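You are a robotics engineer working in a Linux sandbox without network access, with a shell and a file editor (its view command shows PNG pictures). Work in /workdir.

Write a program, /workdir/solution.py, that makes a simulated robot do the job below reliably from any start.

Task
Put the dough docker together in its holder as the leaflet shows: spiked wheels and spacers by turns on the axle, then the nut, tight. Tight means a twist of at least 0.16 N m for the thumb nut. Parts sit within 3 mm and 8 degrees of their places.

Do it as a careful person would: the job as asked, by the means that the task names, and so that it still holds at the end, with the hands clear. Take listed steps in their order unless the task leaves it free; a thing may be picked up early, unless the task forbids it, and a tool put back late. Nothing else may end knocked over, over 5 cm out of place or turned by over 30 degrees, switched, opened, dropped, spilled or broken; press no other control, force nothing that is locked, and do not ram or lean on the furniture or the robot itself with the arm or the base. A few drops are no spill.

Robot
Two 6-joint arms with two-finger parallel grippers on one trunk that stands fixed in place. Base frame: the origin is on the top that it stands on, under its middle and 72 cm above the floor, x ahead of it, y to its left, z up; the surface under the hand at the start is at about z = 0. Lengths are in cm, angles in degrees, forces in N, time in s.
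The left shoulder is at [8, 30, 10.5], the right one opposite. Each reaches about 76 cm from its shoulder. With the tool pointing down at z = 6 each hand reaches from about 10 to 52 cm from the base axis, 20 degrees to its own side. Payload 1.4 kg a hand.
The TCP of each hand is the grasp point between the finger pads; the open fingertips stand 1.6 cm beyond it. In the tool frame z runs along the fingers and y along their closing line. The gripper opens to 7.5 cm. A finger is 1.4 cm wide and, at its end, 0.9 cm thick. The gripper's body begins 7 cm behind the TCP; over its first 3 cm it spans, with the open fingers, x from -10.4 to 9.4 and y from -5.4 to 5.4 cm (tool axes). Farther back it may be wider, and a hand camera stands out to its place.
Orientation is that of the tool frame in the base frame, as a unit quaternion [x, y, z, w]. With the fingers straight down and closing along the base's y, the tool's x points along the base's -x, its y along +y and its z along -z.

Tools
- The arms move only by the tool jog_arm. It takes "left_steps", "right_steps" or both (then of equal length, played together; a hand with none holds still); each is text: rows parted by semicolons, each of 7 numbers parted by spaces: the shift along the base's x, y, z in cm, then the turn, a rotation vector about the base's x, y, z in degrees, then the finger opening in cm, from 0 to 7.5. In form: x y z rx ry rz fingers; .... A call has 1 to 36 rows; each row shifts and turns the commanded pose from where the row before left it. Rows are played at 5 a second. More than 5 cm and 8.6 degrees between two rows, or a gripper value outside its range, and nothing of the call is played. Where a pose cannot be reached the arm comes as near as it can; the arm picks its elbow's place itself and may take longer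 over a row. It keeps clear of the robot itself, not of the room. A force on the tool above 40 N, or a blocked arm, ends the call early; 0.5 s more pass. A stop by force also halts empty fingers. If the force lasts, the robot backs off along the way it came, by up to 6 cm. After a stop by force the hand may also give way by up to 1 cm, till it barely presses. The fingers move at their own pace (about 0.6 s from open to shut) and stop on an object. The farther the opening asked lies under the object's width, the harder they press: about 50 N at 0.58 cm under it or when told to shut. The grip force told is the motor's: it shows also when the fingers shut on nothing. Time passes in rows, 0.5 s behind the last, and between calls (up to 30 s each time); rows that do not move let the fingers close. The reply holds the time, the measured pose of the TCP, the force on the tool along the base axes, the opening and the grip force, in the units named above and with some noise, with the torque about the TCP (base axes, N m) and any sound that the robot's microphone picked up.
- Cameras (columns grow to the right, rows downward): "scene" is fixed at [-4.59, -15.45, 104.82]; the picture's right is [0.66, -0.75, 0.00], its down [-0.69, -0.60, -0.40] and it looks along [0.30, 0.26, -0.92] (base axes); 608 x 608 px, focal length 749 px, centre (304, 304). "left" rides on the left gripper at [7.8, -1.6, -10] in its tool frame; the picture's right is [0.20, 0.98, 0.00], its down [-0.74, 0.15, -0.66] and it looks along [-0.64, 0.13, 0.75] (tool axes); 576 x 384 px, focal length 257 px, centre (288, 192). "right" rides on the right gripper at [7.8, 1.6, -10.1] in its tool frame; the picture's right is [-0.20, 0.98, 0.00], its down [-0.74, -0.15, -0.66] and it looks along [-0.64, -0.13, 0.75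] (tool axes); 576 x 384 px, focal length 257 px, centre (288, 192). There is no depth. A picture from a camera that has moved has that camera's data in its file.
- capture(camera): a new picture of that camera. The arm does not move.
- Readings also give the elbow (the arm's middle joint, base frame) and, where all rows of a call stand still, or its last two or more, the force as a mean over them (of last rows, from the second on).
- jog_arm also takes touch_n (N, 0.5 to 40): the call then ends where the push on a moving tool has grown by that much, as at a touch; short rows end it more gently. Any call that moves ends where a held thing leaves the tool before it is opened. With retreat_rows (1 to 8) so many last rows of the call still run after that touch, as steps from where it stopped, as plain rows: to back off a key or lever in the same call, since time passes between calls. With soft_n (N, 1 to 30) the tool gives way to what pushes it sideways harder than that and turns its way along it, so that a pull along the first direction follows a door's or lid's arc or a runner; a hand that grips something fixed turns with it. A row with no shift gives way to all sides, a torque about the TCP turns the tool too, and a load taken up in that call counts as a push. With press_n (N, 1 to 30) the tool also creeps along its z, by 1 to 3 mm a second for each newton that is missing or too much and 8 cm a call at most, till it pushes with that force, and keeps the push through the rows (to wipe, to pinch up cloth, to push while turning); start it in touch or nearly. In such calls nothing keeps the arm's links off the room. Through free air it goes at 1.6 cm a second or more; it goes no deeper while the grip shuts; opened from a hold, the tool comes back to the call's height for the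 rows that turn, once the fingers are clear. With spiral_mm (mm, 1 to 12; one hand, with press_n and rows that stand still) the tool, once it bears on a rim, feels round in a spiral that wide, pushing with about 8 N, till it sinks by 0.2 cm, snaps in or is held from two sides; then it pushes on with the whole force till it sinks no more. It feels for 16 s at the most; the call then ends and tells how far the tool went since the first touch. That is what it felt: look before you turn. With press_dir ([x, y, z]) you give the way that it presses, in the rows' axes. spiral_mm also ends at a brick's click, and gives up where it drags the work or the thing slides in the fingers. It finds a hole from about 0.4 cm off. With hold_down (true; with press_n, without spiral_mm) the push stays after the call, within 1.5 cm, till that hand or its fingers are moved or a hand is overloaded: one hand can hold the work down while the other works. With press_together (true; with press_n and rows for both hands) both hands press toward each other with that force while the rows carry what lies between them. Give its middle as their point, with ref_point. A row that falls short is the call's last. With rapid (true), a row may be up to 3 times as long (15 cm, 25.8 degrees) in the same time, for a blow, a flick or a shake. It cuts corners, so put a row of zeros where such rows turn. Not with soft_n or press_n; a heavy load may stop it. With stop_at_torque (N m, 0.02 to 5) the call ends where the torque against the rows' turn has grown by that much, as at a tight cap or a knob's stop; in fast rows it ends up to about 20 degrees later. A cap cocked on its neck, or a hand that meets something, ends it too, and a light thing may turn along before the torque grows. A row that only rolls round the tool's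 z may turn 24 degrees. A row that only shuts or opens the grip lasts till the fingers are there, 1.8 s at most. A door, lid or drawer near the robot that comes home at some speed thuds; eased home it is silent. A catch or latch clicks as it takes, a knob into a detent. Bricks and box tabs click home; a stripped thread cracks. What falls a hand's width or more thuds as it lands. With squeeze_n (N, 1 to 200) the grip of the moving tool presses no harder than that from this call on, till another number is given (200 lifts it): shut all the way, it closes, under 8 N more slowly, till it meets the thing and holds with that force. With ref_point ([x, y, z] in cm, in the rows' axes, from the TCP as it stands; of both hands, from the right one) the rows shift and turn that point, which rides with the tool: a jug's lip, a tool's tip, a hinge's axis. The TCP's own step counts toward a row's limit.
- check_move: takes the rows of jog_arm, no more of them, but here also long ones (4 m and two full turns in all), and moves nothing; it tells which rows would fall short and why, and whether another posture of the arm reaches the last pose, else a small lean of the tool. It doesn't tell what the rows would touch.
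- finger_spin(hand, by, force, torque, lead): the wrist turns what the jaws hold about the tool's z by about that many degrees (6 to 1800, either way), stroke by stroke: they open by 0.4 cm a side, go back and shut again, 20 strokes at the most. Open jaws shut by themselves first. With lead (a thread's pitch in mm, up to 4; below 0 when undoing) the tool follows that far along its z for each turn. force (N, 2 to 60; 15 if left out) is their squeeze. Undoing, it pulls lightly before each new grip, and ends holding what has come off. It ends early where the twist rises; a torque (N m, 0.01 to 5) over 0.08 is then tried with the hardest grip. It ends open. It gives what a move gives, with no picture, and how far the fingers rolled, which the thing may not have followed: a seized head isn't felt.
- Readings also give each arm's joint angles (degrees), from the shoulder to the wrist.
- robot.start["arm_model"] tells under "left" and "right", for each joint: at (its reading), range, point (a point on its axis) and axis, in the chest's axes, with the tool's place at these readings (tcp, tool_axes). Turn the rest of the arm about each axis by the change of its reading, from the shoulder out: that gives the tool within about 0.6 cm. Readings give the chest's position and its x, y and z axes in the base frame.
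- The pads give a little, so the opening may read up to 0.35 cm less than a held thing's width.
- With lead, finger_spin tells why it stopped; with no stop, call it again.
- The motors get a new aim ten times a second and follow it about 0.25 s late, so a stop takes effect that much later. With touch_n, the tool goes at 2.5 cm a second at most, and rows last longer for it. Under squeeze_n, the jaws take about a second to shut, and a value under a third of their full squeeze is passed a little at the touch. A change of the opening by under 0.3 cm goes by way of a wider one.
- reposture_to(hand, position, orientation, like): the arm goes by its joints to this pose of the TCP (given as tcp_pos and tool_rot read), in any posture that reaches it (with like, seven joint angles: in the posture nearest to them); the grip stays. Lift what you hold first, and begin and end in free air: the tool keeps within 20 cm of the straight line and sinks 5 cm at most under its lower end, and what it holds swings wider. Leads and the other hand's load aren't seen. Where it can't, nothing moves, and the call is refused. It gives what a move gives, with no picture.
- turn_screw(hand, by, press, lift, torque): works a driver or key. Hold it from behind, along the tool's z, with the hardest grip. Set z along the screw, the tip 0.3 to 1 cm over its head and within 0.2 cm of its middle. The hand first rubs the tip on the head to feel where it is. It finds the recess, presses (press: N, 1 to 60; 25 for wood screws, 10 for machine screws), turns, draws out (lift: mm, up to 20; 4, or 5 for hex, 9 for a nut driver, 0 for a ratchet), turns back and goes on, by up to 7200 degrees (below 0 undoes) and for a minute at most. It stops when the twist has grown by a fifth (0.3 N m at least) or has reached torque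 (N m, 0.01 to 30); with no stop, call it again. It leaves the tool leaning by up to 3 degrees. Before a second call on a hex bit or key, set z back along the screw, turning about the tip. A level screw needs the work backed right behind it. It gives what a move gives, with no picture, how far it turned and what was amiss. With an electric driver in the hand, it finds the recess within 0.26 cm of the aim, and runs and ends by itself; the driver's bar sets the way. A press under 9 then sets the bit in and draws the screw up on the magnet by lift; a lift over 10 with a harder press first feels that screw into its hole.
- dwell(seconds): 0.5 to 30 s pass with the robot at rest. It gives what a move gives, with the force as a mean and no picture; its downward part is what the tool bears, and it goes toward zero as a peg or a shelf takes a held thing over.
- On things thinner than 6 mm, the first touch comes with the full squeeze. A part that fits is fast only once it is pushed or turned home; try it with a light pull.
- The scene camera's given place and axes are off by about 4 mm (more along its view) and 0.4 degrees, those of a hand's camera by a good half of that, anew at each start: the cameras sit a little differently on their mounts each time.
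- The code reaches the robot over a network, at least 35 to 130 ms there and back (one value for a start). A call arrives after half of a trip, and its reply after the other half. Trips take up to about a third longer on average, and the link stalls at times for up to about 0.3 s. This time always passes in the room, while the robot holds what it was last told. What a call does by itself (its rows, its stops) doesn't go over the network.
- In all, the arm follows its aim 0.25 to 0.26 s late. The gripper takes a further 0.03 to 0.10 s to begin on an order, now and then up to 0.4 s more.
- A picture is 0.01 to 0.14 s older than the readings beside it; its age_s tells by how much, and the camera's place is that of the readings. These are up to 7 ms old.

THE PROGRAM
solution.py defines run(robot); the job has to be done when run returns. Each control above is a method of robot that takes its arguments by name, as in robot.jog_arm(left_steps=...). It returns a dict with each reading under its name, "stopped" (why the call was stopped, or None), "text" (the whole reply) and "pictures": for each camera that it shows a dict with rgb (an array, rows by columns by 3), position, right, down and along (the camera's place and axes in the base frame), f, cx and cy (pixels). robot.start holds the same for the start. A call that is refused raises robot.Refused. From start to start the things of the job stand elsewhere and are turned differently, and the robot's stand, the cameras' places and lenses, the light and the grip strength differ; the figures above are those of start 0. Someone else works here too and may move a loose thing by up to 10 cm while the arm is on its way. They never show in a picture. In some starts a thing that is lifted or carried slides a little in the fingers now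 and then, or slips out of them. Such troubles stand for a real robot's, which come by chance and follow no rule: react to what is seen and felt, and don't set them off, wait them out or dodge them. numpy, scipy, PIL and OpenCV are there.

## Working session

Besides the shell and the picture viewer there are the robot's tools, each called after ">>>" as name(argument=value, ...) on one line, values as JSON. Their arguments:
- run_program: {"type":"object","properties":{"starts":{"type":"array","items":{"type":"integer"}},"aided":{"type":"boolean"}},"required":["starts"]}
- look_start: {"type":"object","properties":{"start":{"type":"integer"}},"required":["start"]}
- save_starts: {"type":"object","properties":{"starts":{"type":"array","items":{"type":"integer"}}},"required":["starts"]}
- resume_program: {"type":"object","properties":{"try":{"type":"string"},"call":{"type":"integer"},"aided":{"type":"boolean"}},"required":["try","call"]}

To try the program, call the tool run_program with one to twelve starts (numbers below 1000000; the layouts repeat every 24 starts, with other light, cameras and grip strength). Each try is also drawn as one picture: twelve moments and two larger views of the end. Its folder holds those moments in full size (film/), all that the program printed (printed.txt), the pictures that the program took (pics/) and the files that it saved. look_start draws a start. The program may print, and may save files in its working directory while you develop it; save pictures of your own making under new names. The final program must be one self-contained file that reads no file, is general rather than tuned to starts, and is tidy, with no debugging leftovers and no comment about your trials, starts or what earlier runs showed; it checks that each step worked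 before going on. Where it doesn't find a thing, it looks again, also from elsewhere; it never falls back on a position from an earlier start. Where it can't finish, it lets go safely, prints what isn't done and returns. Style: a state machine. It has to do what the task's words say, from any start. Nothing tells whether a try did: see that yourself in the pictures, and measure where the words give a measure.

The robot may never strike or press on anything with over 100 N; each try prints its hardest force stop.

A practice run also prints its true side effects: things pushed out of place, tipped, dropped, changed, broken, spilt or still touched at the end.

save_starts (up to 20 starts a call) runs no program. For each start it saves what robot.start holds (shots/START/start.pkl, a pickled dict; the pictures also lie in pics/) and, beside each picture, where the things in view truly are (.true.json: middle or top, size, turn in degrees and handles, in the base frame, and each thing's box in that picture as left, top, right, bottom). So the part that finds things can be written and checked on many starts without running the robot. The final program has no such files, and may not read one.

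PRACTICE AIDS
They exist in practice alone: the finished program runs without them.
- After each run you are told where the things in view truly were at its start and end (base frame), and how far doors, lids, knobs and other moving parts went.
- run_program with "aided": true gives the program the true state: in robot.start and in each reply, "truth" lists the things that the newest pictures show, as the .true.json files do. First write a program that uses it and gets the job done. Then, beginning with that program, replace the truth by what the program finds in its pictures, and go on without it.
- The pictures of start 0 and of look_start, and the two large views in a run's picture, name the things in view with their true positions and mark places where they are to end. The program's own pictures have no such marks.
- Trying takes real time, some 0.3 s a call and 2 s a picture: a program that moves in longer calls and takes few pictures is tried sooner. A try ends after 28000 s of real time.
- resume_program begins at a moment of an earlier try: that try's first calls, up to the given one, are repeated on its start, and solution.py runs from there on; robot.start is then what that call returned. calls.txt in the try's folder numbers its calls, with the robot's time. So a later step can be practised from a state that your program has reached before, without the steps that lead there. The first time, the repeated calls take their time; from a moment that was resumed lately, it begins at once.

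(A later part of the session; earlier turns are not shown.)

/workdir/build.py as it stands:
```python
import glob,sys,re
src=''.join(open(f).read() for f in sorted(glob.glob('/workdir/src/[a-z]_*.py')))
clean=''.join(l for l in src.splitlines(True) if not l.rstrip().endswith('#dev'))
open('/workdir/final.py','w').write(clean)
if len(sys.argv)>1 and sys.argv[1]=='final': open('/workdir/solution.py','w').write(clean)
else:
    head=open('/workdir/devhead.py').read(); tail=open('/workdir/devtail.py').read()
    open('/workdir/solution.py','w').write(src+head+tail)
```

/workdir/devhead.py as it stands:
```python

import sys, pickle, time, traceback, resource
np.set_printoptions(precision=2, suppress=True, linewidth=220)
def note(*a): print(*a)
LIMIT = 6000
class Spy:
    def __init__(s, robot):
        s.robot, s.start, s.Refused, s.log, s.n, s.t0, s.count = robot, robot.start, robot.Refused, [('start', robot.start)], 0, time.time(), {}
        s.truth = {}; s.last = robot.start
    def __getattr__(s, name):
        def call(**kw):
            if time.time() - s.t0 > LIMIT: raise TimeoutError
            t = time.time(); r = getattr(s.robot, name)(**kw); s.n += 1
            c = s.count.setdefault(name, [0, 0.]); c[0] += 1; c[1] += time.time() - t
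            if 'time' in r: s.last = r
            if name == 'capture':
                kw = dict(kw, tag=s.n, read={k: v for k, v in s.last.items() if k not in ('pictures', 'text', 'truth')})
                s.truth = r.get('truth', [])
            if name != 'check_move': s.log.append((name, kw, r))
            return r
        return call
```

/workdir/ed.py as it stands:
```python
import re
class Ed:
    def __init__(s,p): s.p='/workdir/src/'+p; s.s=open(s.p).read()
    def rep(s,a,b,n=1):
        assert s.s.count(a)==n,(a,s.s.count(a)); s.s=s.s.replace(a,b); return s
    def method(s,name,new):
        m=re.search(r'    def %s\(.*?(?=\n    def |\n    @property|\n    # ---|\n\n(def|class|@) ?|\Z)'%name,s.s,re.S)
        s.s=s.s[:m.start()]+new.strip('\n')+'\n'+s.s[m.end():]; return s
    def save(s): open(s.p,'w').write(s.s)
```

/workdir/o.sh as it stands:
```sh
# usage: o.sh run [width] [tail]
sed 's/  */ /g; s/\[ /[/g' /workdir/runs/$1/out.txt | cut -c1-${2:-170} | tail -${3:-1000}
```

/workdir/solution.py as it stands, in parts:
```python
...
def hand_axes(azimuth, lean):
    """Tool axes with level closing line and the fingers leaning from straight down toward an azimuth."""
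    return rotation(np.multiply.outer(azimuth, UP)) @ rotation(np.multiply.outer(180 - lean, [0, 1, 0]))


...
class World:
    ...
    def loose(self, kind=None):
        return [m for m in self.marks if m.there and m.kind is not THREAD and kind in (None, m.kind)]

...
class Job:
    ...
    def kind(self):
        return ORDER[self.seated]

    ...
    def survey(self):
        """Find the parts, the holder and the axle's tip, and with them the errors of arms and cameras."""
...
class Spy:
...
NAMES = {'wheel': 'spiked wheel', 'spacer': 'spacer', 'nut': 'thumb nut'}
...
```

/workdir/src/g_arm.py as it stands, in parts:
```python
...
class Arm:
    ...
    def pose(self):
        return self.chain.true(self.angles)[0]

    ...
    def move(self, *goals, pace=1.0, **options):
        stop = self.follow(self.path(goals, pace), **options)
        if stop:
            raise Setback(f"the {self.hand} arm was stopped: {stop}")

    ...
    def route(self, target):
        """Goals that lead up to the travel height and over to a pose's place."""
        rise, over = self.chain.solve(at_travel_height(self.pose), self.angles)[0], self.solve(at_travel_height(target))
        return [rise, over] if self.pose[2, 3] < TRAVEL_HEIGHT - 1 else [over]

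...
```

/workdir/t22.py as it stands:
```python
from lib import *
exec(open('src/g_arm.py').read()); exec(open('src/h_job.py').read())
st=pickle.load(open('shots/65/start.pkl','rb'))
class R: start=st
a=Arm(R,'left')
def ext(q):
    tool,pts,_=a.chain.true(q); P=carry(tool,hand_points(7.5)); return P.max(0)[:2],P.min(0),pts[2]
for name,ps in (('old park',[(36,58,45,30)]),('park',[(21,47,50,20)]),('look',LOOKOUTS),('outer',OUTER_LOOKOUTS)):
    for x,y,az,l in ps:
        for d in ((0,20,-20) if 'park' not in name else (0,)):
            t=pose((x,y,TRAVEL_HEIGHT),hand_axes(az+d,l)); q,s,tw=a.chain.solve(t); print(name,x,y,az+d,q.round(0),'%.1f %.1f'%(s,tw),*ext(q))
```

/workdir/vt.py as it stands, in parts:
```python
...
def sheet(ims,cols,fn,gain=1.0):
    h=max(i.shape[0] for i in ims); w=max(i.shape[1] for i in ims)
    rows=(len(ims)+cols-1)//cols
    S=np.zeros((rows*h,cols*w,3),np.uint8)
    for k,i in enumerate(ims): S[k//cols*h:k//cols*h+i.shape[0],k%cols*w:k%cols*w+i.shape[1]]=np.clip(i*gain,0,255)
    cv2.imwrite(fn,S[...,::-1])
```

```bash
cd /workdir; n=$(grep -n "^screw:" /tmp/a | cut -d: -f1); sed -n "$((n-42)),$((n+30))p" /tmp/a | cut -c1-150; n=$(grep -n "^thread:" /tmp/a | cut -d: -f1); sed -n "$((n-40)),$((n+12))p" /tmp/a | grep -v settle | cut -c1-200; sh o.sh 041_start78 170 > /tmp/b;  n=$(grep -n "STOP right" /tmp/b | head -1| cut -d: -f1); sed -n "$((n-9)),$((n+3))p" /tmp/b; sh o.sh 041_start86 170 > /tmp/c;  n=$(grep -n "^grasp:" /tmp/c | head -1| cut -d: -f1); sed -n "$((n-12)),$((n+3))p" /tmp/c
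```

```text
 settle [0.03 0.02 0.06] [-0.56 0.09 -0.18] [0.27 -1.45 0.89 -1.16 0.21 -0.01]
 sunk 0.86 [-0.09 0.04 0.86] [1.6, -2.9, 1.0] [0.39 -1.32 0.61 -0.72 0.29 -0.01]
== LOWER 8
 low 0.14649403424863294 [2.3, -3.3, 2.9]
== VERIFY 8
 [436 left [([23.0, 2.0, 13.0], 0)] ]
 share 0.97
== CHOOSE 9
plan [29.33 -6. 0.8 ] right 10.0 25 True merit 1.49 spare 0.39 seen 1
== GRASP 9
 [440 right [] ]
 located 0.91 True [-0.38 0.69]
 [442 right [] ]
 located 0.90 True [0.65 -0.2 ]
 settle [-0.13 -0.19 -0.41] [-0.48 -0.03 -0.4 ] [1.19 0.41 0.99 -0.59 0.99 1.34]
 settle [0. -0.01 -0.14] [0.01 0.19 -0.19] [1.05 0.57 0.75 -0.53 0.68 1.34]
 down [-0.1 0.05 -0.28] [-0.24 0.49 -0.06] [0.3, -1.0, 2.5]
 down [-0.09 0.01 -0.01] [-0.47 0.6 -0.03] [-0.8, 0.3, 1.0]
 [447 right [] ]
 bore fit 0.94 [0.18 -0.36] 3.05
 held [-0.38 0.02 0.15] yaw -10.0 [-0.13 0.08 0.2 ]
== THREAD 9
 entry 60.0
 [450 right [([22.8, 1.9, 18.0], 3)] [-0.06 -0.02 3.4 ] ]
 tip fit 0.60 [-0.24 -0.88]
 bore fit 0.95 [0.82 1.24] 3.05
 miss [0.07 -0.03 -1.84]
 settle [0.07 -0.03 0.66] [1.17 -0.82 -0.13] [1.09 -0.57 0.39 -0.7 0.96 1.34]
 settle [0.03 -0.06 0.21] [0.45 -0.38 -0.2 ] [1.08 -0.76 0.79 -0.92 1.07 1.44]
 [453 right [([22.9, 2.1, 15.6], 1)] [-0.04 0.11 1.01] ]
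 bore fit 0.95 [-0.12 0.3 ] 3.04
 sunk 0.60 [0.03 -0.11 0.6 ] [1.8, 2.7, 3.1] [0.96 -0.32 0.75 -0.61 1.08 1. ]
== LOWER 9
 low 0.6645649290411875 [1.8, 2.7, 3.1]
== VERIFY 9
 [456 right [([23.0, 1.9, 15.6], 0)] ]
 share 1.00
== SCREW 9
 strokes 126.88713732854669 -3.112862671453321
 [460 right [([23.0, 1.9, 15.6], 0)] ]
 nut 14.70 seen 14.82 fit 0.66 [([23.0, 1.9, 15.6], -105.0, 0)]
STOP right ['stops so far: 1', 'stopped in row 2 (right hand): the held thing left the tool; the commanded pose is now the measured one']
screw: the fingers do not find the nut on the axle
== RECOVER 9
== VERIFY 9
 [464 right [([23.1, 2.0, 15.6], 0)] ]
 share 1.00
== SCREW 9
 strokes 126.88709129481111 -3.112908705188886
 [468 right [([23.1, 2.0, 15.6], 0)] ]
 nut 14.76 seen 14.74 fit 0.66 [([23.1, 2.0, 15.6], -108.0, 0)]
 torque 0.13 None 3.12 [-1.1, -5.8, 0.0]
 [472 right [([23.0, 2.1, 15.5], 0)] ]
 nut 14.71 seen 14.76 fit 0.59 [([23.0, 2.1, 15.5], 124.0, 0)]
 torque 0.13 None 3.09 [-1.1, -6.0, -0.8]
 [476 right [([23.0, 2.1, 15.5], 0)] ]
 nut 14.70 seen 14.80 fit 0.65 [([23.0, 2.1, 15.5], -5.0, 0)]
 torque 0.07 None 3.06 [-0.8, -4.3, -0.3]
 [480 right [([23.0, 2.1, 15.4], 0)] ]
 nut 14.71 seen 14.76 fit 0.63 [([23.0, 2.1, 15.4], -135.0, 0)]
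 torque 0.08 None 3.08 [0.6, -4.7, -0.1]
 [484 right [([23.0, 2.1, 15.4], 0)] ]
 nut 14.69 seen 14.73 fit 0.65 [([23.0, 2.1, 15.4], 96.0, 0)]
 torque 0.10 None 3.13 [-1.2, -6.2, -0.7]
 [488 right [([23.0, 2.1, 15.3], 0)] ]
 nut 14.67 seen 14.67 fit 0.57 [([23.0, 2.1, 15.3], -34.0, 0)]
 torque 0.06 None 3.07 [-0.2, -0.5, 1.0]
 [492 right [([23.0, 2.1, 15.3], 0)] ]
 nut 14.63 seen 14.61 fit 0.63 [([23.0, 2.1, 15.3], -164.0, 0)]
 torque 0.10 None 3.07 [-0.4, -4.2, -0.1]
 [496 right [([23.0, 2.0, 15.2], 0)] ]
 nut 14.58 seen 14.59 fit 0.54 [([23.0, 2.0, 15.2], 71.0, 0)]
 torque 0.12 None 3.11 [-1.3, -6.0, -0.2]
 located 0.88 True [1.26 -0.45]
 [381 left [] ]
 located 0.88 True [0.09 0.53]
 down [-0.16 0.02 0.01] [0.15 0.08 0.75] [2.1, 0.1, 1.9]
 held [-0. 0. 0.3] yaw 0.0 [-0.17 -0.04 0.08]
== SET_DOWN 8
 [393 left [] ]
== CHOOSE 8
plan [30.81 15.48 0.7 ] left -30.0 20 True merit 2.60 spare 1.50 seen 1
== GRASP 8
 [396 left [] ]
 located 0.85 False [1.18 8.06]
 [398 left [] ]
 located 0.11 False [7.48 -8.48]
grasp: the wheel is not where it was
== RECOVER 8
 [401 left [] ]
== LOOK_ROUND 8
 [403 scene [] ]
 marks [('nut', 29, array([29.3 , -6.02])), ('wheel', 2, array([36.09, 15.52]))]
== CHOOSE 8
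plan [36.09 15.52 0.7 ] left -30.0 20 True merit 2.57 spare 1.50 seen 1
== GRASP 8
 [406 left [] ]
 located 0.89 True [0.15 -1.29]
 [408 left [] ]
 located 0.88 True [-0.35 1.18]
 down [0.04 -0.03 -0.1 ] [0.15 -0.05 0.43] [1.2, -0.2, 2.8]
 [412 left [] ]
 bore fit 0.94 [1.76 0.64] 5.55
 held [-0.21 0.1 0.54] yaw -15.0 [0.07 -0.06 0.05]
== THREAD 8
 entry -80.0
STOP left ['stops so far: 1', 'stopped in row 7 (left hand): the held thing left the tool; the commanded pose is now the measured one']
thread: the left arm was stopped: stopped in row 7 (left hand): the held thing left the tool; the commanded pose is now the measured one
== RECOVER 8
== VERIFY 8
 [417 left [] ]
 share 0.00
 tip fit 0.90 [-0.76 0. ]
== LOOK_ROUND 8
 [419 scene [] ]
 marks [('nut', 30, array([29.32, -6.01])), ('wheel', 1, array([36.54, 20.66]))]
== CHOOSE 8
plan [36.54 20.66 0.7 ] left -15.0 20 True merit 2.58 spare 1.50 seen 1
== GRASP 8
 [422 left [] ]
 share 0.93
== CHOOSE 4
plan [17.42 21.09 0.71] right 78.0 20 True merit 2.60 spare 1.50 seen 1
== GRASP 4
 [164 right [] ]
 located 0.89 True [-0.35 -0.67]
 [166 right [] ]
 located 0.89 True [0.33 0.32]
 settle [-0.02 0.11 0.27] [-0. -0.04 0.07] [0.49 -0.61 -0.51 0.2 0.65 0.81]
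STOP right ['right hand out of reach, approached as far as the arm can: row 1 (row 1: the arm would meet the other arm; short by 0.9 cm and 0.0 degrees)']
grasp: the right arm was stopped: a pose was out of reach
== RECOVER 4
 anchor False
 right hand would fall short: row 13, 14, 30 (row 13: the arm would meet the other arm; short by 0.3 cm and 1.0 degrees; no clear posture reaches the l
plan [7.21 14.23 0.69] right 137.0 20 True merit 2.54 spare 1.44 seen 1
 right hand would fall short: row 16, 27, 28, 29, 30, 31 (row 16: the arm would meet the other arm; short by 0.4 cm and 1.0 degrees; no clear posture r
plan [7.21 14.23 0.69] right 107.0 30 True merit 2.60 spare 1.50 seen 1
== GRASP 6
 [224 right [] ]
 located 0.88 True [0.51 0.39]
 [226 right [] ]
 located 0.86 True [0.01 0.08]
 settle [-0.06 0.17 -0.04] [0.03 -0.27 0.2 ] [0.84 0.87 0.47 -0.76 1.04 0.61]
 settle [-0.08 0.08 -0.04] [-0.01 0.22 0.17] [0.78 0.94 0.43 -0.75 0.68 0.64]
 down [0.04 -0.05 -0.13] [-0.16 0.25 0.17] [1.3, -0.1, 2.1]
grasp: the fingers close to 4.57 cm on the wheel
== RECOVER 6
 [232 right [] ]
== LOOK_ROUND 6
```

```bash
cd /workdir; python - <<'E'
from ed import *
Ed('g_arm.py').method('park','''
    def park(self):
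        """Stretch the arm aside, with its elbow out of the other's way, but not far out, where walls may be."""
        if not self.parked:
            self.move(*self.route(pose((39, 48 * self.side, 0), hand_axes(28 * self.side, 30))))
            self.parked = True
''').save()
E
sed -i 's/(21,47,50,20)/(39,48,28,30)/' t22.py; python t22.py | head -2; python build.py final; awk 'length>120' solution.py | wc -l; grep -n "note(\|#dev\|truth\|pickle" solution.py; python -m pyflakes solution.py 2>&1 | head; wc -l solution.py
```

```text
old park 36 58 45 [-43.  16.  68.  66.  91.   2.] 0.0 0.0 [43.71 65.71] [23.83 45.83 19.73] [12.69 36.2  35.94]
park 39 48 28 [-29.   7.  78.  64.  90.  -1.] 0.0 0.0 [46.42 55.33] [25.   38.72 19.73] [10.74 32.6  36.7 ]
0
python3.13: No module named pyflakes
1322 solution.py
```

>>> run_program(starts=[1009,1010,1011,1012,1013,1016,1017,1018])

```text
start 1009: the program ran to its end; ended at 905 s after 373 calls; force stops 0; side effects: none; picture: runs/042_start1009/film.png
truly, at the start (base frame, cm): spiked wheel middle [8.6, 8.4, 0.7], turned 52.0 degrees; spacer middle [17.4, 6.1, 0.6], turned 22.0 degrees; spiked wheel middle [28.8, 38.7, 0.7], turned -46.0 degrees; spacer middle [12.6, -8.9, 0.6], turned -123.0 degrees; spiked wheel middle [32.5, 17.5, 0.7], turned -76.0 degrees; spacer middle [35.3, -3.6, 0.6], turned 121.0 degrees; spiked wheel middle [21.8, 17.1, 0.7], turned 110.0 degrees; spacer middle [41.6, -9.0, 0.6], turned -88.0 degrees; spiked wheel middle [42.1, 18.2, 0.7], turned 170.0 degrees; thumb nut middle [41.0, -3.5, 0.9], turned -79.0 degrees; window gable middle [38.5, -20.0, 5.7], turned -90.0 degrees; roof panel middle [43.0, -20.0, 4.9], turned -90.0 degrees; door gable middle [34.0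, -20.0, 5.7], turned -90.0 degrees; roof panel middle [47.5, -20.0, 4.9], turned -90.0 degrees; large panel holder middle [36.3, -20.0, 1.0], turned -90.0 degrees; gingerbread wall middle [29.5, -20.0, 3.3], turned -90.0 degrees
truly, at the end (base frame, cm): spiked wheel middle [28.0, 7.0, 10.4], turned 119.0 degrees; spiked wheel middle [28.0, 7.1, 13.0], turned -127.0 degrees; spiked wheel middle [28.0, 7.0, 2.7], turned -155.0 degrees; spiked wheel middle [27.9, 7.0, 5.3], turned 40.0 degrees; spacer middle [28.0, 7.1, 11.7], turned -179.0 degrees; spiked wheel middle [28.0, 7.1, 7.9], turned 114.0 degrees; thumb nut middle [28.0, 7.0, 14.8], turned -22.0 degrees; iced cake board middle [33.0, -45.0, 0.9], turned -90.0 degrees; gingerbread man middle [41.7, -66.0, 3.7], turned -90.0 degrees; gingerbread fence middle [36.5, -66.0, 2.5], turned -90.0 degrees; forked tree half middle [46.9, -66.0, 4.3], turned -90.0 degrees; leaflet middle [62.9, -45.0, 13.3], turned -90.0 degrees; gingerbread chimney middle [29.0, -65.5, 2.0], turned -90.0 degrees; small figure holder middle [41.7, -69.9, 1.0], turned -90.0 degrees; window gable middle [38.5, -20.0, 5.7], turned -90.0 degrees; roof panel middle [43.0, -20.0, 4.9], turned -90.0 degrees
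done: all parts are on the axle and the nut is tight

start 1010: the program ran to its end; ended at 992 s after 423 calls; force stops 0; side effects: none; picture: runs/042_start1010/film.png
truly, at the start (base frame, cm): spiked wheel middle [12.2, 4.5, 0.7], turned -86.0 degrees; spacer middle [13.6, -7.2, 0.6], turned -29.0 degrees; spiked wheel middle [13.0, 17.5, 0.7], turned -39.0 degrees; spacer middle [20.3, -13.7, 0.6], turned 71.0 degrees; spiked wheel middle [28.4, 20.0, 0.7], turned -85.0 degrees; spacer middle [20.2, -3.0, 0.6], turned 66.0 degrees; spiked wheel middle [37.6, 36.4, 0.7], turned -41.0 degrees; spacer middle [24.7, -4.2, 0.6], turned 66.0 degrees; spiked wheel middle [37.9, 18.6, 0.7], turned 148.0 degrees; thumb nut middle [42.5, -2.2, 0.9], turned 31.0 degrees; window gable middle [38.5, -20.0, 5.7], turned -90.0 degrees; roof panel middle [43.0, -20.0, 4.9], turned -90.0 degrees; door gable middle [34.0, -20.0, 5.7], turned -90.0 degrees; roof panel middle [47.5, -20.0, 4.9], turned -90.0 degrees; large panel holder middle [36.3, -20.0, 1.0], turned -90.0 degrees; gingerbread wall middle [29.5, -20.0, 3.3], turned -90.0 degrees
truly, at the end (base frame, cm): spiked wheel middle [28.0, 7.1, 7.9], turned -80.0 degrees; spiked wheel middle [28.0, 7.1, 10.4], turned -90.0 degrees; spacer middle [28.0, 7.1, 11.7], turned 143.0 degrees; spiked wheel middle [28.0, 7.0, 2.7], turned -125.0 degrees; spiked wheel middle [28.0, 7.0, 13.0], turned -111.0 degrees; spiked wheel middle [28.0, 7.1, 5.3], turned 101.0 degrees; thumb nut middle [28.0, 7.0, 14.8], turned 91.0 degrees; iced cake board middle [33.0, -45.0, 0.9], turned -90.0 degrees; gingerbread man middle [41.7, -66.0, 3.7], turned -90.0 degrees; gingerbread fence middle [36.5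, -66.0, 2.5], turned -90.0 degrees; forked tree half middle [46.9, -66.0, 4.3], turned -90.0 degrees; leaflet middle [62.9, -45.0, 13.3], turned -90.0 degrees; gingerbread chimney middle [29.0, -65.5, 2.0], turned -90.0 degrees; small figure holder middle [41.7, -69.9, 1.0], turned -90.0 degrees; window gable middle [38.5, -20.0, 5.7], turned -90.0 degrees; roof panel middle [43.0, -20.0, 4.9], turned -90.0 degrees
grasp: the spacer is not where it was
done: all parts are on the axle and the nut is tight

start 1011: the program ran to its end; ended at 980 s after 387 calls; force stops 0; side effects: none; picture: runs/042_start1011/film.png
truly, at the start (base frame, cm): spiked wheel middle [9.6, 9.6, 0.7], turned 144.0 degrees; spacer middle [14.7, 1.5, 0.6], turned 106.0 degrees; spiked wheel middle [22.9, 26.5, 0.7], turned 96.0 degrees; spacer middle [13.1, -9.9, 0.6], turned 148.0 degrees; spiked wheel middle [31.9, 18.4, 0.7], turned -92.0 degrees; spacer middle [25.8, -5.5, 0.6], turned 30.0 degrees; spiked wheel middle [36.9, 31.7, 0.7], turned -161.0 degrees; spacer middle [20.5, -0.2, 0.6], turned -116.0 degrees; spiked wheel middle [40.0, 21.4, 0.7], turned 173.0 degrees; thumb nut middle [34.3, 0.0, 0.9], turned -151.0 degrees; window gable middle [38.5, -20.0, 5.7], turned -90.0 degrees; roof panel middle [43.0, -20.0, 4.9], turned -90.0 degrees; door gable middle [34.0, -20.0, 5.7], turned -90.0 degrees; roof panel middle [47.5, -20.0, 4.9], turned -90.0 degrees; large panel holder middle [36.3, -20.0, 1.0], turned -90.0 degrees; gingerbread wall middle [29.5, -20.0, 3.3], turned -90.0 degrees
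truly, at the end (base frame, cm): spiked wheel middle [28.0, 7.0, 5.3], turned 123.0 degrees; spacer middle [28.0, 7.0, 9.1], turned 101.0 degrees; spiked wheel middle [28.0, 6.9, 10.4], turned 75.0 degrees; spacer middle [28.0, 6.9, 11.7], turned 153.0 degrees; spiked wheel middle [27.9, 6.9, 2.7], turned -148.0 degrees; spiked wheel middle [28.0, 6.9, 13.0], turned 120.0 degrees; spiked wheel middle [28.0, 6.9, 7.9], turned 110.0 degrees; thumb nut middle [28.0, 7.0, 14.8], turned -65.0 degrees; iced cake board middle [33.0, -45.0, 0.9], turned -90.0 degrees; gingerbread man middle [41.7, -66.0, 3.7], turned -90.0 degrees; gingerbread fence middle [36.5, -66.0, 2.5], turned -90.0 degrees; forked tree half middle [46.9, -66.0, 4.3], turned -90.0 degrees; leaflet middle [62.9, -45.0, 13.3], turned -90.0 degrees; gingerbread chimney middle [29.0, -65.5, 2.0], turned -90.0 degrees; small figure holder middle [41.7, -69.9, 1.0], turned -90.0 degrees; window gable middle [38.5, -20.0, 5.7], turned -90.0 degrees
grasp: the nut is not where it was
done: all parts are on the axle and the nut is tight

start 1012: the program ran to its end; ended at 942 s after 373 calls; force stops 0; side effects: none; picture: runs/042_start1012/film.png
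truly, at the start (base frame, cm): spiked wheel middle [15.2, 19.9, 0.7], turned 157.0 degrees; spacer middle [22.2, 15.3, 0.6], turned 60.0 degrees; spiked wheel middle [31.3, 38.6, 0.7], turned -45.0 degrees; spacer middle [11.7, -7.3, 0.6], turned -94.0 degrees; spiked wheel middle [32.3, 17.1, 0.7], turned -173.0 degrees; spacer middle [37.2, -0.8, 0.6], turned -96.0 degrees; spiked wheel middle [29.9, 28.9, 0.7], turned -53.0 degrees; spacer middle [26.7, -3.0, 0.6], turned -70.0 degrees; spiked wheel middle [45.0, 17.3, 0.7], turned 138.0 degrees; thumb nut middle [42.7, -4.8, 0.9], turned -84.0 degrees; window gable middle [38.5, -20.0, 5.7], turned -90.0 degrees; roof panel middle [43.0, -20.0, 4.9], turned -90.0 degrees; door gable middle [34.0, -20.0, 5.7], turned -90.0 degrees; roof panel middle [47.5, -20.0, 4.9], turned -90.0 degrees; large panel holder middle [36.3, -20.0, 1.0], turned -90.0 degrees; gingerbread wall middle [29.5, -20.0, 3.3], turned -90.0 degrees
truly, at the end (base frame, cm): spiked wheel middle [27.9, 7.0, 10.4], turned 86.0 degrees; spiked wheel middle [28.0, 6.9, 13.0], turned -125.0 degrees; spiked wheel middle [27.9, 7.0, 2.7], turned 115.0 degrees; spiked wheel middle [27.9, 7.0, 7.9], turned -110.0 degrees; spiked wheel middle [28.0, 7.0, 5.3], turned 90.0 degrees; thumb nut middle [28.0, 7.0, 14.8], turned -20.0 degrees; iced cake board middle [33.0, -45.0, 0.9], turned -90.0 degrees; gingerbread man middle [41.7, -66.0, 3.7], turned -90.0 degrees; gingerbread fence middle [36.5, -66.0, 2.5], turned -90.0 degrees; forked tree half middle [46.9, -66.0, 4.3], turned -90.0 degrees; leaflet middle [62.9, -45.0, 13.3], turned -90.0 degrees; gingerbread chimney middle [29.0, -65.5, 2.0], turned -90.0 degrees; small figure holder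 middle [41.7, -69.9, 1.0], turned -90.0 degrees; window gable middle [38.5, -20.0, 5.7], turned -90.0 degrees; roof panel middle [43.0, -20.0, 4.9], turned -90.0 degrees; door gable middle [34.0, -20.0, 5.7], turned -90.0 degrees
grasp: the wheel is not where it was
grasp: the left arm was stopped: a pose was out of reach
done: all parts are on the axle and the nut is tight

start 1013: the program ran to its end; ended at 249 s after 122 calls; force stops 0; side effects: none; picture: runs/042_start1013/film.png
truly, at the start (base frame, cm): spiked wheel middle [14.6, 10.4, 0.7], turned 77.0 degrees; spacer middle [8.9, 3.8, 0.6], turned -82.0 degrees; spiked wheel middle [16.2, 22.1, 0.7], turned 155.0 degrees; spacer middle [12.0, -12.5, 0.6], turned -163.0 degrees; spiked wheel middle [33.4, 12.0, 0.7], turned -81.0 degrees; spacer middle [31.7, -9.9, 0.6], turned 83.0 degrees; spiked wheel middle [30.3, 29.5, 0.7], turned -2.0 degrees; spacer middle [16.4, -7.3, 0.6], turned -2.0 degrees; spiked wheel middle [42.3, 11.9, 0.7], turned -156.0 degrees; thumb nut middle [38.6, -10.1, 0.9], turned -28.0 degrees; roof panel middle [38.0, -25.0, 4.9], turned -90.0 degrees; roof panel middle [42.5, -25.0, 4.9], turned -90.0 degrees; window gable middle [33.5, -25.0, 5.7], turned -90.0 degrees; door gable middle [29.0, -25.0, 5.7], turned -90.0 degrees; large panel holder middle [31.3, -25.0, 1.0], turned -90.0 degrees; gingerbread wall middle [24.5, -25.0, 3.3], turned -90.0 degrees
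truly, at the end (base frame, cm): spiked wheel middle [14.6, 10.4, 0.7], turned 77.0 degrees; spacer middle [8.9, 3.8, 0.6], turned -82.0 degrees; spiked wheel middle [16.2, 22.1, 0.7], turned 155.0 degrees; spacer middle [12.0, -12.5, 0.6], turned -163.0 degrees; spiked wheel middle [33.4, 12.0, 0.7], turned -81.0 degrees; spacer middle [31.7, -9.9, 0.6], turned 83.0 degrees; spacer middle [16.4, -7.3, 0.6], turned -2.0 degrees; spiked wheel middle [42.3, 11.9, 0.7], turned -156.0 degrees; thumb nut middle [38.6, -10.1, 0.9], turned -28.0 degrees; leaflet middle [57.9, -50.0, 13.3], turned -90.0 degrees; iced cake board middle [28.0, -50.0, 0.9], turned -90.0 degrees; forked tree half middle [41.9, -71.0, 4.3], turned -90.0 degrees; gingerbread man middle [36.7, -71.0, 3.7], turned -90.0 degrees; roof panel middle [42.5, -25.0, 4.9], turned -90.0 degrees; roof panel middle [38.0, -25.0, 4.9], turned -90.0 degrees; gingerbread fence middle [31.5, -71.0, 2.5], turned -90.0 degrees
not done: wheel, spacer, wheel, spacer, wheel, spacer, wheel, spacer, wheel, nut still to be fitted, and the nut to be tightened

start 1016: the program ran to its end; ended at 878 s after 347 calls; force stops 0; side effects: none; picture: runs/042_start1016/film.png
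truly, at the start (base frame, cm): spiked wheel middle [14.1, 9.2, 0.7], turned -86.0 degrees; spacer middle [22.4, -0.5, 0.6], turned 46.0 degrees; spiked wheel middle [16.6, 21.2, 0.7], turned -10.0 degrees; spacer middle [12.4, -10.5, 0.6], turned -19.0 degrees; spiked wheel middle [29.8, 17.5, 0.7], turned 157.0 degrees; spacer middle [40.5, -6.3, 0.6], turned -93.0 degrees; spiked wheel middle [31.2, 26.1, 0.7], turned 179.0 degrees; spacer middle [27.2, -0.8, 0.6], turned -91.0 degrees; spiked wheel middle [41.2, 19.8, 0.7], turned -49.0 degrees; thumb nut middle [46.6, -1.0, 0.9], turned -176.0 degrees; window gable middle [38.5, -20.0, 5.7], turned -90.0 degrees; roof panel middle [43.0, -20.0, 4.9], turned -90.0 degrees; door gable middle [34.0, -20.0, 5.7], turned -90.0 degrees; roof panel middle [47.5, -20.0, 4.9], turned -90.0 degrees; large panel holder middle [36.3, -20.0, 1.0], turned -90.0 degrees; gingerbread wall middle [29.5, -20.0, 3.3], turned -90.0 degrees
truly, at the end (base frame, cm): spiked wheel middle [28.0, 7.0, 5.3], turned -80.0 degrees; spiked wheel middle [27.9, 7.0, 7.9], turned -110.0 degrees; spiked wheel middle [27.9, 7.0, 2.7], turned 175.0 degrees; spiked wheel middle [27.9, 7.0, 13.0], turned 116.0 degrees; spiked wheel middle [27.9, 7.0, 10.4], turned -95.0 degrees; thumb nut middle [28.0, 7.0, 14.8], turned -135.0 degrees; iced cake board middle [33.0, -45.0, 0.9], turned -90.0 degrees; gingerbread man middle [41.7, -66.0, 3.7], turned -90.0 degrees; leaflet middle [62.9, -45.0, 13.3], turned -90.0 degrees; gingerbread fence middle [36.5, -66.0, 2.5], turned -90.0 degrees; forked tree half middle [46.9, -66.0, 4.3], turned -90.0 degrees; gingerbread chimney middle [29.0, -65.5, 2.0], turned -90.0 degrees; small figure holder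 middle [41.7, -69.9, 1.0], turned -90.0 degrees; window gable middle [38.5, -20.0, 5.7], turned -90.0 degrees; roof panel middle [43.0, -20.0, 4.9], turned -90.0 degrees; door gable middle [34.0, -20.0, 5.7], turned -90.0 degrees
done: all parts are on the axle and the nut is tight

start 1017: the program ran to its end; ended at 919 s after 357 calls; force stops 0; side effects: none; picture: runs/042_start1017/film.png
truly, at the start (base frame, cm): spiked wheel middle [21.8, 21.0, 0.7], turned 75.0 degrees; spacer middle [21.9, 13.8, 0.6], turned 176.0 degrees; spiked wheel middle [22.0, 35.8, 0.7], turned -120.0 degrees; spacer middle [22.6, -2.5, 0.6], turned -110.0 degrees; spiked wheel middle [30.3, 21.8, 0.7], turned -80.0 degrees; spacer middle [33.6, -0.1, 0.6], turned -108.0 degrees; spiked wheel middle [40.1, 28.1, 0.7], turned 178.0 degrees; spacer middle [40.1, -1.3, 0.6], turned -81.0 degrees; spiked wheel middle [43.0, 19.6, 0.7], turned -13.0 degrees; thumb nut middle [37.5, -5.7, 0.9], turned 97.0 degrees; window gable middle [38.5, -20.0, 5.7], turned -90.0 degrees; roof panel middle [43.0, -20.0, 4.9], turned -90.0 degrees; door gable middle [34.0, -20.0, 5.7], turned -90.0 degrees; roof panel middle [47.5, -20.0, 4.9], turned -90.0 degrees; large panel holder middle [36.3, -20.0, 1.0], turned -90.0 degrees; gingerbread wall middle [29.5, -20.0, 3.3], turned -90.0 degrees
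truly, at the end (base frame, cm): spiked wheel middle [28.0, 7.0, 5.3], turned 76.0 degrees; spiked wheel middle [27.9, 6.9, 13.0], turned 105.0 degrees; spiked wheel middle [28.0, 7.0, 2.7], turned -136.0 degrees; spiked wheel middle [27.9, 6.9, 10.4], turned 103.0 degrees; spacer middle [27.9, 6.9, 11.7], turned -41.0 degrees; spiked wheel middle [28.0, 6.9, 7.9], turned -15.0 degrees; thumb nut middle [28.0, 7.0, 14.8], turned 167.0 degrees; iced cake board middle [33.0, -45.0, 0.9], turned -90.0 degrees; gingerbread man middle [41.7, -66.0, 3.7], turned -90.0 degrees; gingerbread fence middle [36.5, -66.0, 2.5], turned -90.0 degrees; leaflet middle [62.9, -45.0, 13.3], turned -90.0 degrees; forked tree half middle [46.9, -66.0, 4.3], turned -90.0 degrees; gingerbread chimney middle [29.0, -65.5, 2.0], turned -90.0 degrees; small figure holder middle [41.7, -69.9, 1.0], turned -90.0 degrees; window gable middle [38.5, -20.0, 5.7], turned -90.0 degrees; roof panel middle [43.0, -20.0, 4.9], turned -90.0 degrees
done: all parts are on the axle and the nut is tight

start 1018: the program ran to its end; ended at 895 s after 361 calls; force stops 0; side effects: none; picture: runs/042_start1018/film.png
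truly, at the start (base frame, cm): spiked wheel middle [18.3, 11.7, 0.7], turned -84.0 degrees; spacer middle [10.6, 0.2, 0.6], turned -173.0 degrees; spiked wheel middle [37.5, 39.0, 0.7], turned 93.0 degrees; spacer middle [21.8, -7.2, 0.6], turned 129.0 degrees; spiked wheel middle [27.2, 17.6, 0.7], turned -93.0 degrees; spacer middle [28.8, -3.4, 0.6], turned -84.0 degrees; spiked wheel middle [36.3, 29.4, 0.7], turned -83.0 degrees; spacer middle [43.3, -4.5, 0.6], turned -80.0 degrees; spiked wheel middle [39.8, 18.0, 0.7], turned 61.0 degrees; thumb nut middle [37.0, -1.4, 0.9], turned 129.0 degrees; window gable middle [38.5, -20.0, 5.7], turned -90.0 degrees; roof panel middle [43.0, -20.0, 4.9], turned -90.0 degrees; door gable middle [34.0, -20.0, 5.7], turned -90.0 degrees; roof panel middle [47.5, -20.0, 4.9], turned -90.0 degrees; large panel holder middle [36.3, -20.0, 1.0], turned -90.0 degrees; gingerbread wall middle [29.5, -20.0, 3.3], turned -90.0 degrees
truly, at the end (base frame, cm): spiked wheel middle [28.0, 7.0, 5.3], turned -101.0 degrees; spiked wheel middle [28.0, 7.0, 13.0], turned 8.0 degrees; spiked wheel middle [28.1, 7.0, 2.7], turned -125.0 degrees; spiked wheel middle [28.0, 7.0, 10.4], turned -146.0 degrees; spacer middle [28.0, 7.0, 11.7], turned -18.0 degrees; spiked wheel middle [28.0, 7.0, 7.9], turned 3.0 degrees; thumb nut middle [28.1, 7.0, 14.8], turned 70.0 degrees; iced cake board middle [33.0, -45.0, 0.9], turned -90.0 degrees; gingerbread man middle [41.7, -66.0, 3.7], turned -90.0 degrees; gingerbread fence middle [36.5, -66.0, 2.5], turned -90.0 degrees; forked tree half middle [46.9, -66.0, 4.3], turned -90.0 degrees; leaflet middle [62.9, -45.0, 13.3], turned -90.0 degrees; gingerbread chimney middle [29.0, -65.5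, 2.0], turned -90.0 degrees; small figure holder middle [41.7, -69.9, 1.0], turned -90.0 degrees; window gable middle [38.5, -20.0, 5.7], turned -90.0 degrees; roof panel middle [43.0, -20.0, 4.9], turned -90.0 degrees
grasp: the wheel is not where it was
done: all parts are on the axle and the nut is tight
```

```bash
cd /workdir; ls runs/042_start1013 runs/042_start1013/pics | head -40; ls runs/042_start1013/pics | wc -l; cut -c1-150 runs/042_start1013/calls.txt | head -20; python - <<'E'
import glob,cv2,vt
fs=sorted(glob.glob('runs/042_start1013/pics/*.png'))
print([f.split('/')[-1] for f in fs])
ims=[cv2.imread(f)[...,::-1] for f in fs[:20]]
ims=[cv2.resize(i,(384,256)) if i.shape[0]<600 else cv2.resize(i,(256,256)) for i in ims]
vt.sheet(ims,5,'v/a.png',1.0)
E
```

```text
runs/042_start1013:
calls.txt
film
film.png
pics
printed.txt
solution.py

runs/042_start1013/pics:
000_left.json
000_left.png
000_right.json
000_right.png
000_scene.json
000_scene.png
004_scene.json
004_scene.png
007_left.json
007_left.png
011_left.json
011_left.png
015_left.json
015_left.png
018_left.json
018_left.png
022_left.json
022_left.png
026_left.json
026_left.png
031_right.json
031_right.png
035_right.json
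035_right.png
038_right.json
038_right.png
042_right.json
042_right.png
046_right.json
046_right.png
050_right.json
84
1 3.5 s jog_arm
2 6.7 s jog_arm
3 6.8 s capture
4 8.6 s check_move
5 11.5 s jog_arm
6 11.6 s capture
7 13.1 s check_move
8 15.7 s jog_arm
9 15.7 s capture
10 17.2 s check_move
11 19.8 s jog_arm
12 19.9 s capture
13 21.6 s check_move
14 24.7 s jog_arm
15 24.8 s capture
16 26.4 s check_move
17 29.4 s jog_arm
18 29.5 s capture
19 31.5 s check_move
20 34.7 s jog_arm
['000_left.png', '000_right.png', '000_scene.png', '004_scene.png', '007_left.png', '011_left.png', '015_left.png', '018_left.png', '022_left.png', '026_left.png', '031_right.png', '035_right.png', '038_right.png', '042_right.png', '046_right.png', '050_right.png', '053_scene.png', '056_left.png', '060_left.png', '064_left.png', '068_left.png', '071_left.png', '075_left.png', '080_right.png', '084_right.png', '087_right.png', '091_right.png', '094_right.png', '098_right.png', '101_scene.png', '104_left.png', '108_left.png', '111_left.png', '115_left.png', '118_left.png', '122_left.png', '127_right.png', '130_right.png', '134_right.png', '137_right.png', '140_right.png', '144_right.png']
```

View /workdir/v/a.png

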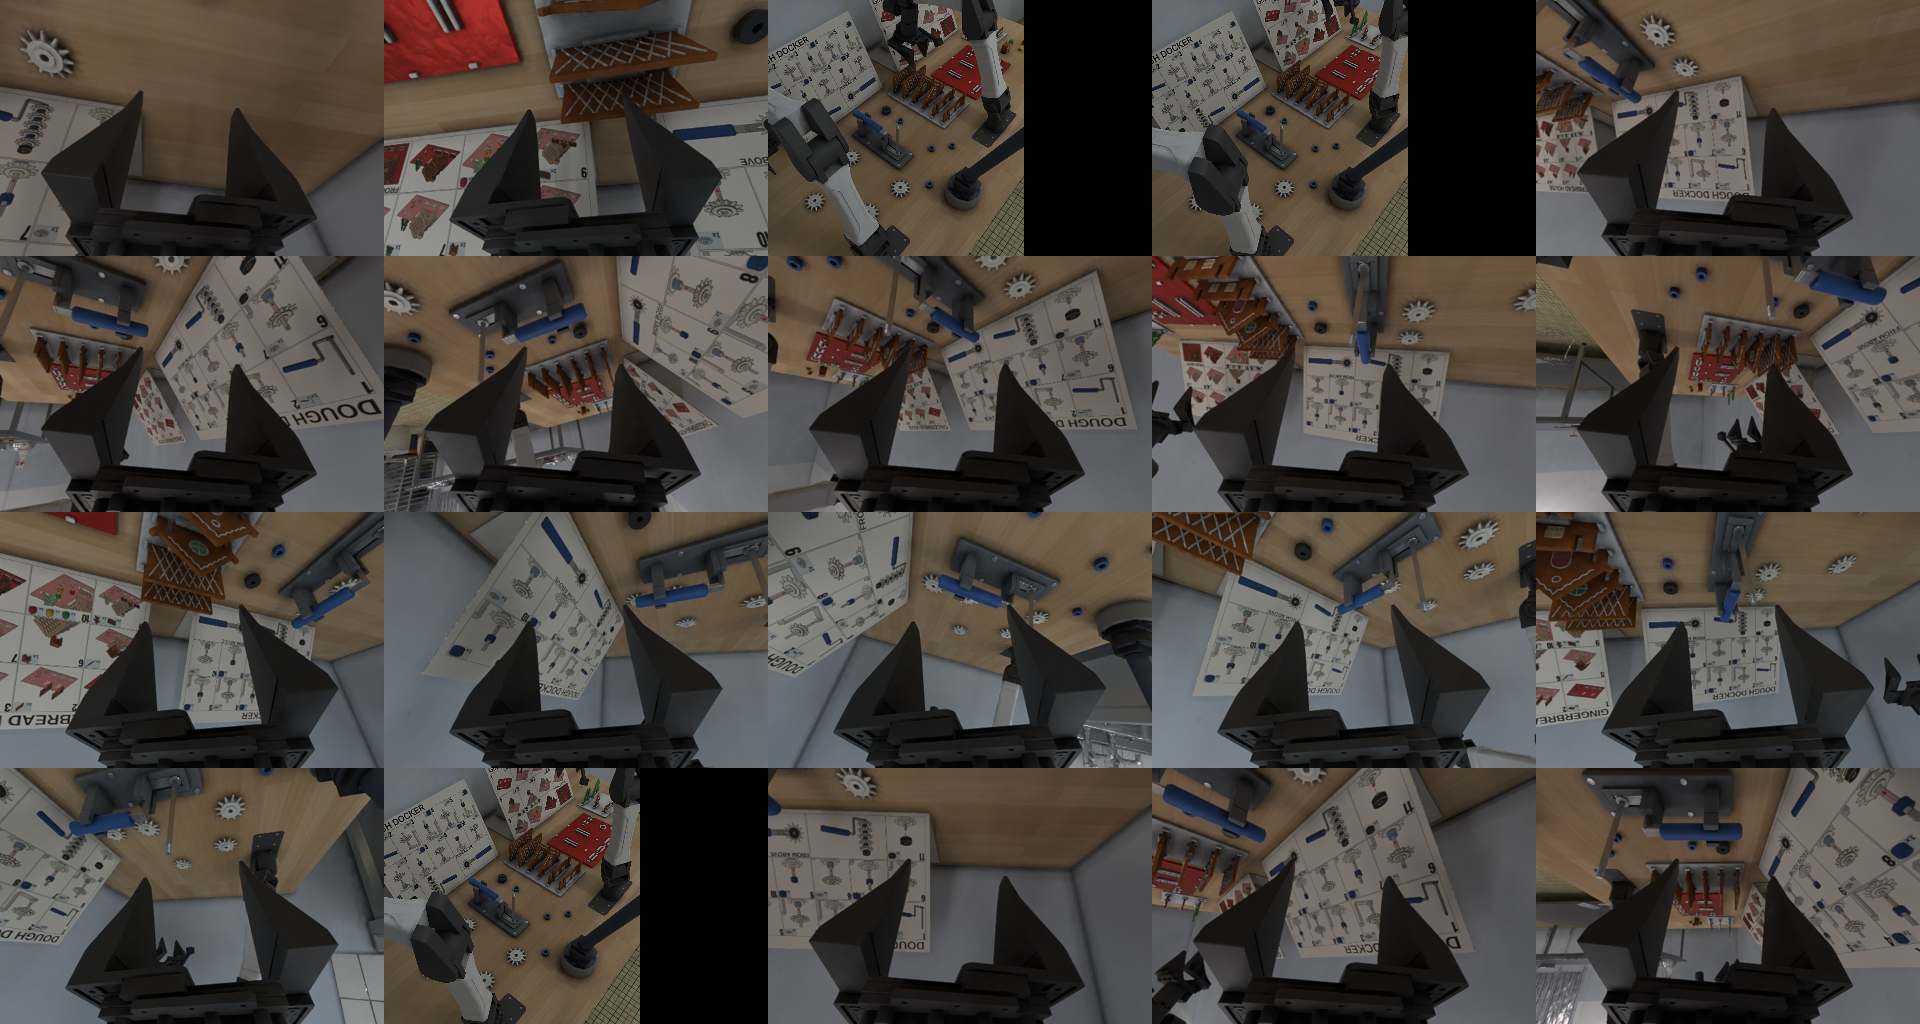

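```bash
cd /workdir; cp solution.py final_042.py; grep -h "^holder" runs/04[01]*/out.txt runs/039*/out.txt runs/03[01]*/out.txt | awk '{printf "%.2f ", $2}'; echo; python build.py; cat > exp_survey2.py <<'E'

def run(robot):
    out = sys.stdout; sys.stdout = open('out.txt', 'w', buffering=1); spy = Spy(robot); job = Job(spy)
    try:
        state = job.survey()
        T = {}
        for e in spy.log:
            for t in (e[1] if e[0] == 'start' else e[2]).get('truth', []): T[t['name'], tuple(np.round(t['centre'][:2]))] = t
        sys.stdout = out
        print(state, 'tip', job.tip and job.tip.place, job.tip and job.tip.sightings, [l for l in open('out.txt') if l.startswith('holder')])
        print([(m.kind.name[0], m.sightings, min([np.array(t['centre'][:2]) - m.place[:2] for t in T.values() if t['name'] == NAMES[m.kind.name]], key=norm).round(1).tolist()) for m in job.world.loose()])
    except Exception: traceback.print_exc(file=out)
    finally: pickle.dump(spy.log, open('log.pkl', 'wb'))
E
cat exp_survey2.py >> solution.py
```

```text
1.31 1.38 1.53 1.53 1.55 1.53 1.47 1.40 1.51 1.55 1.62 1.56 1.51 1.49 1.35 1.38 1.55 1.53 1.52 1.55 1.50 1.45 1.54 1.52 1.57 1.50 1.48 1.50 1.52 1.54 1.53 1.59 1.32 1.38 1.55 1.54 1.62 1.55 1.51 1.46 1.49 1.43 1.36 1.35 1.48 1.50 1.45 1.46 1.50 1.46 1.45 1.39 1.48 1.47 1.45 1.42 1.51 1.44 1.49 1.46 1.49 1.47 1.53 1.52 1.50 1.51 1.50 1.50 1.46 1.42 1.52 1.47 1.52 1.51 1.49 1.54 1.56 1.56 1.42 1.43 1.53 1.56 
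```

>>> run_program(starts=[1013], aided=true)

```text
start 1013: the program ran to its end; ended at 70 s after 40 calls; force stops 0; side effects: none; picture: runs/043_start1013/film.png
truly, at the start (base frame, cm): spiked wheel middle [14.6, 10.4, 0.7], turned 77.0 degrees; spacer middle [8.9, 3.8, 0.6], turned -82.0 degrees; spiked wheel middle [16.2, 22.1, 0.7], turned 155.0 degrees; spacer middle [12.0, -12.5, 0.6], turned -163.0 degrees; spiked wheel middle [33.4, 12.0, 0.7], turned -81.0 degrees; spacer middle [31.7, -9.9, 0.6], turned 83.0 degrees; spiked wheel middle [30.3, 29.5, 0.7], turned -2.0 degrees; spacer middle [16.4, -7.3, 0.6], turned -2.0 degrees; spiked wheel middle [42.3, 11.9, 0.7], turned -156.0 degrees; thumb nut middle [38.6, -10.1, 0.9], turned -28.0 degrees; roof panel middle [38.0, -25.0, 4.9], turned -90.0 degrees; roof panel middle [42.5, -25.0, 4.9], turned -90.0 degrees; window gable middle [33.5, -25.0, 5.7], turned -90.0 degrees; door gable middle [29.0, -25.0, 5.7], turned -90.0 degrees; large panel holder middle [31.3, -25.0, 1.0], turned -90.0 degrees; gingerbread wall middle [24.5, -25.0, 3.3], turned -90.0 degrees
truly, at the end (base frame, cm): spiked wheel middle [14.6, 10.4, 0.7], turned 77.0 degrees; spacer middle [8.9, 3.8, 0.6], turned -82.0 degrees; spiked wheel middle [16.2, 22.1, 0.7], turned 155.0 degrees; spacer middle [12.0, -12.5, 0.6], turned -163.0 degrees; spiked wheel middle [33.4, 12.0, 0.7], turned -81.0 degrees; spacer middle [31.7, -9.9, 0.6], turned 83.0 degrees; spiked wheel middle [30.3, 29.5, 0.7], turned -2.0 degrees; spacer middle [16.4, -7.3, 0.6], turned -2.0 degrees; spiked wheel middle [42.3, 11.9, 0.7], turned -156.0 degrees; thumb nut middle [38.6, -10.1, 0.9], turned -28.0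 degrees; docker frame middle [31.7, 2.0, 8.3], turned 0.0 degrees; gingerbread wall middle [20.0, -25.0, 3.3], turned -90.0 degrees; gingerbread wall middle [24.5, -25.0, 3.3], turned -90.0 degrees; door gable middle [29.0, -25.0, 5.7], turned -90.0 degrees; window gable middle [33.5, -25.0, 5.7], turned -90.0 degrees; large panel holder middle [31.3, -25.0, 1.0], turned -90.0 degrees
State.SURVEY tip None None ['holder 0.6331178 96.0 [ 39. -51.   0.]\n', 'holder 0.67363834 270.0 [ 40. -35.   0.]\n']
[('n', 0, [-3.4, -0.9]), ('s', 2, [4.7, -6.6]), ('w', 0, [6.5, 1.9]), ('s', 1, [-6.5, 4.4]), ('w', 0, [-9.3, 3.3]), ('n', 0, [10.9, 1.7]), ('w', 0, [6.5, 4.4]), ('w', 0, [4.7, -5.3])]
```

```bash
cd /workdir; ls; cat runs/043_start1013/out.txt | head -80; wc -l src/*.py
```

```text
__pycache__
build.py
carve.py
carve2.py
collect.py
dev.py
devhead.py
devtail.py
devtail_main.py
ed.py
errfit.py
ev.sh
exp.py
exp_body.py
exp_drop.py
exp_drop2.py
exp_lean.py
exp_near.py
exp_nut.py
exp_place.py
exp_resume.py
exp_survey.py
exp_survey2.py
final.py
final_042.py
fric.pkl
fric.py
kin.py
last.sh
lib.py
o.sh
pics
rect.py
runs
sfm.py
shots
show.py
solution.py
src
src_c4
src_c7
stack1.py
start0
t1.py
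t10.py
t11.py
t12.py
t13.py
t14.py
t15.py
t16.py
t17.py
t18.py
t19.py
t2.py
t20.py
t21.py
t22.py
t3.py
t4.py
t5.py
t6.py
t7.py
t8.py
t9.py
track.py
v
vt.py
   [3 scene ]
   [6 left ]
   [9 left ]
   [12 left ]
   [15 left ]
   [18 left ]
   [21 left ]
holder 0.6331178 96.0 [ 39. -51.   0.]
   [25 right ]
   [28 right ]
   [31 right ]
   [34 right ]
   [37 right ]
   [40 right ]
holder 0.67363834 270.0 [ 40. -35.   0.]
   63 src/a_head.py
   73 src/b_chain.py
   63 src/c_things.py
  158 src/d_view.py
  157 src/e_world.py
  105 src/f_room.py
  192 src/g_arm.py
  542 src/h_job.py
 1353 total
```

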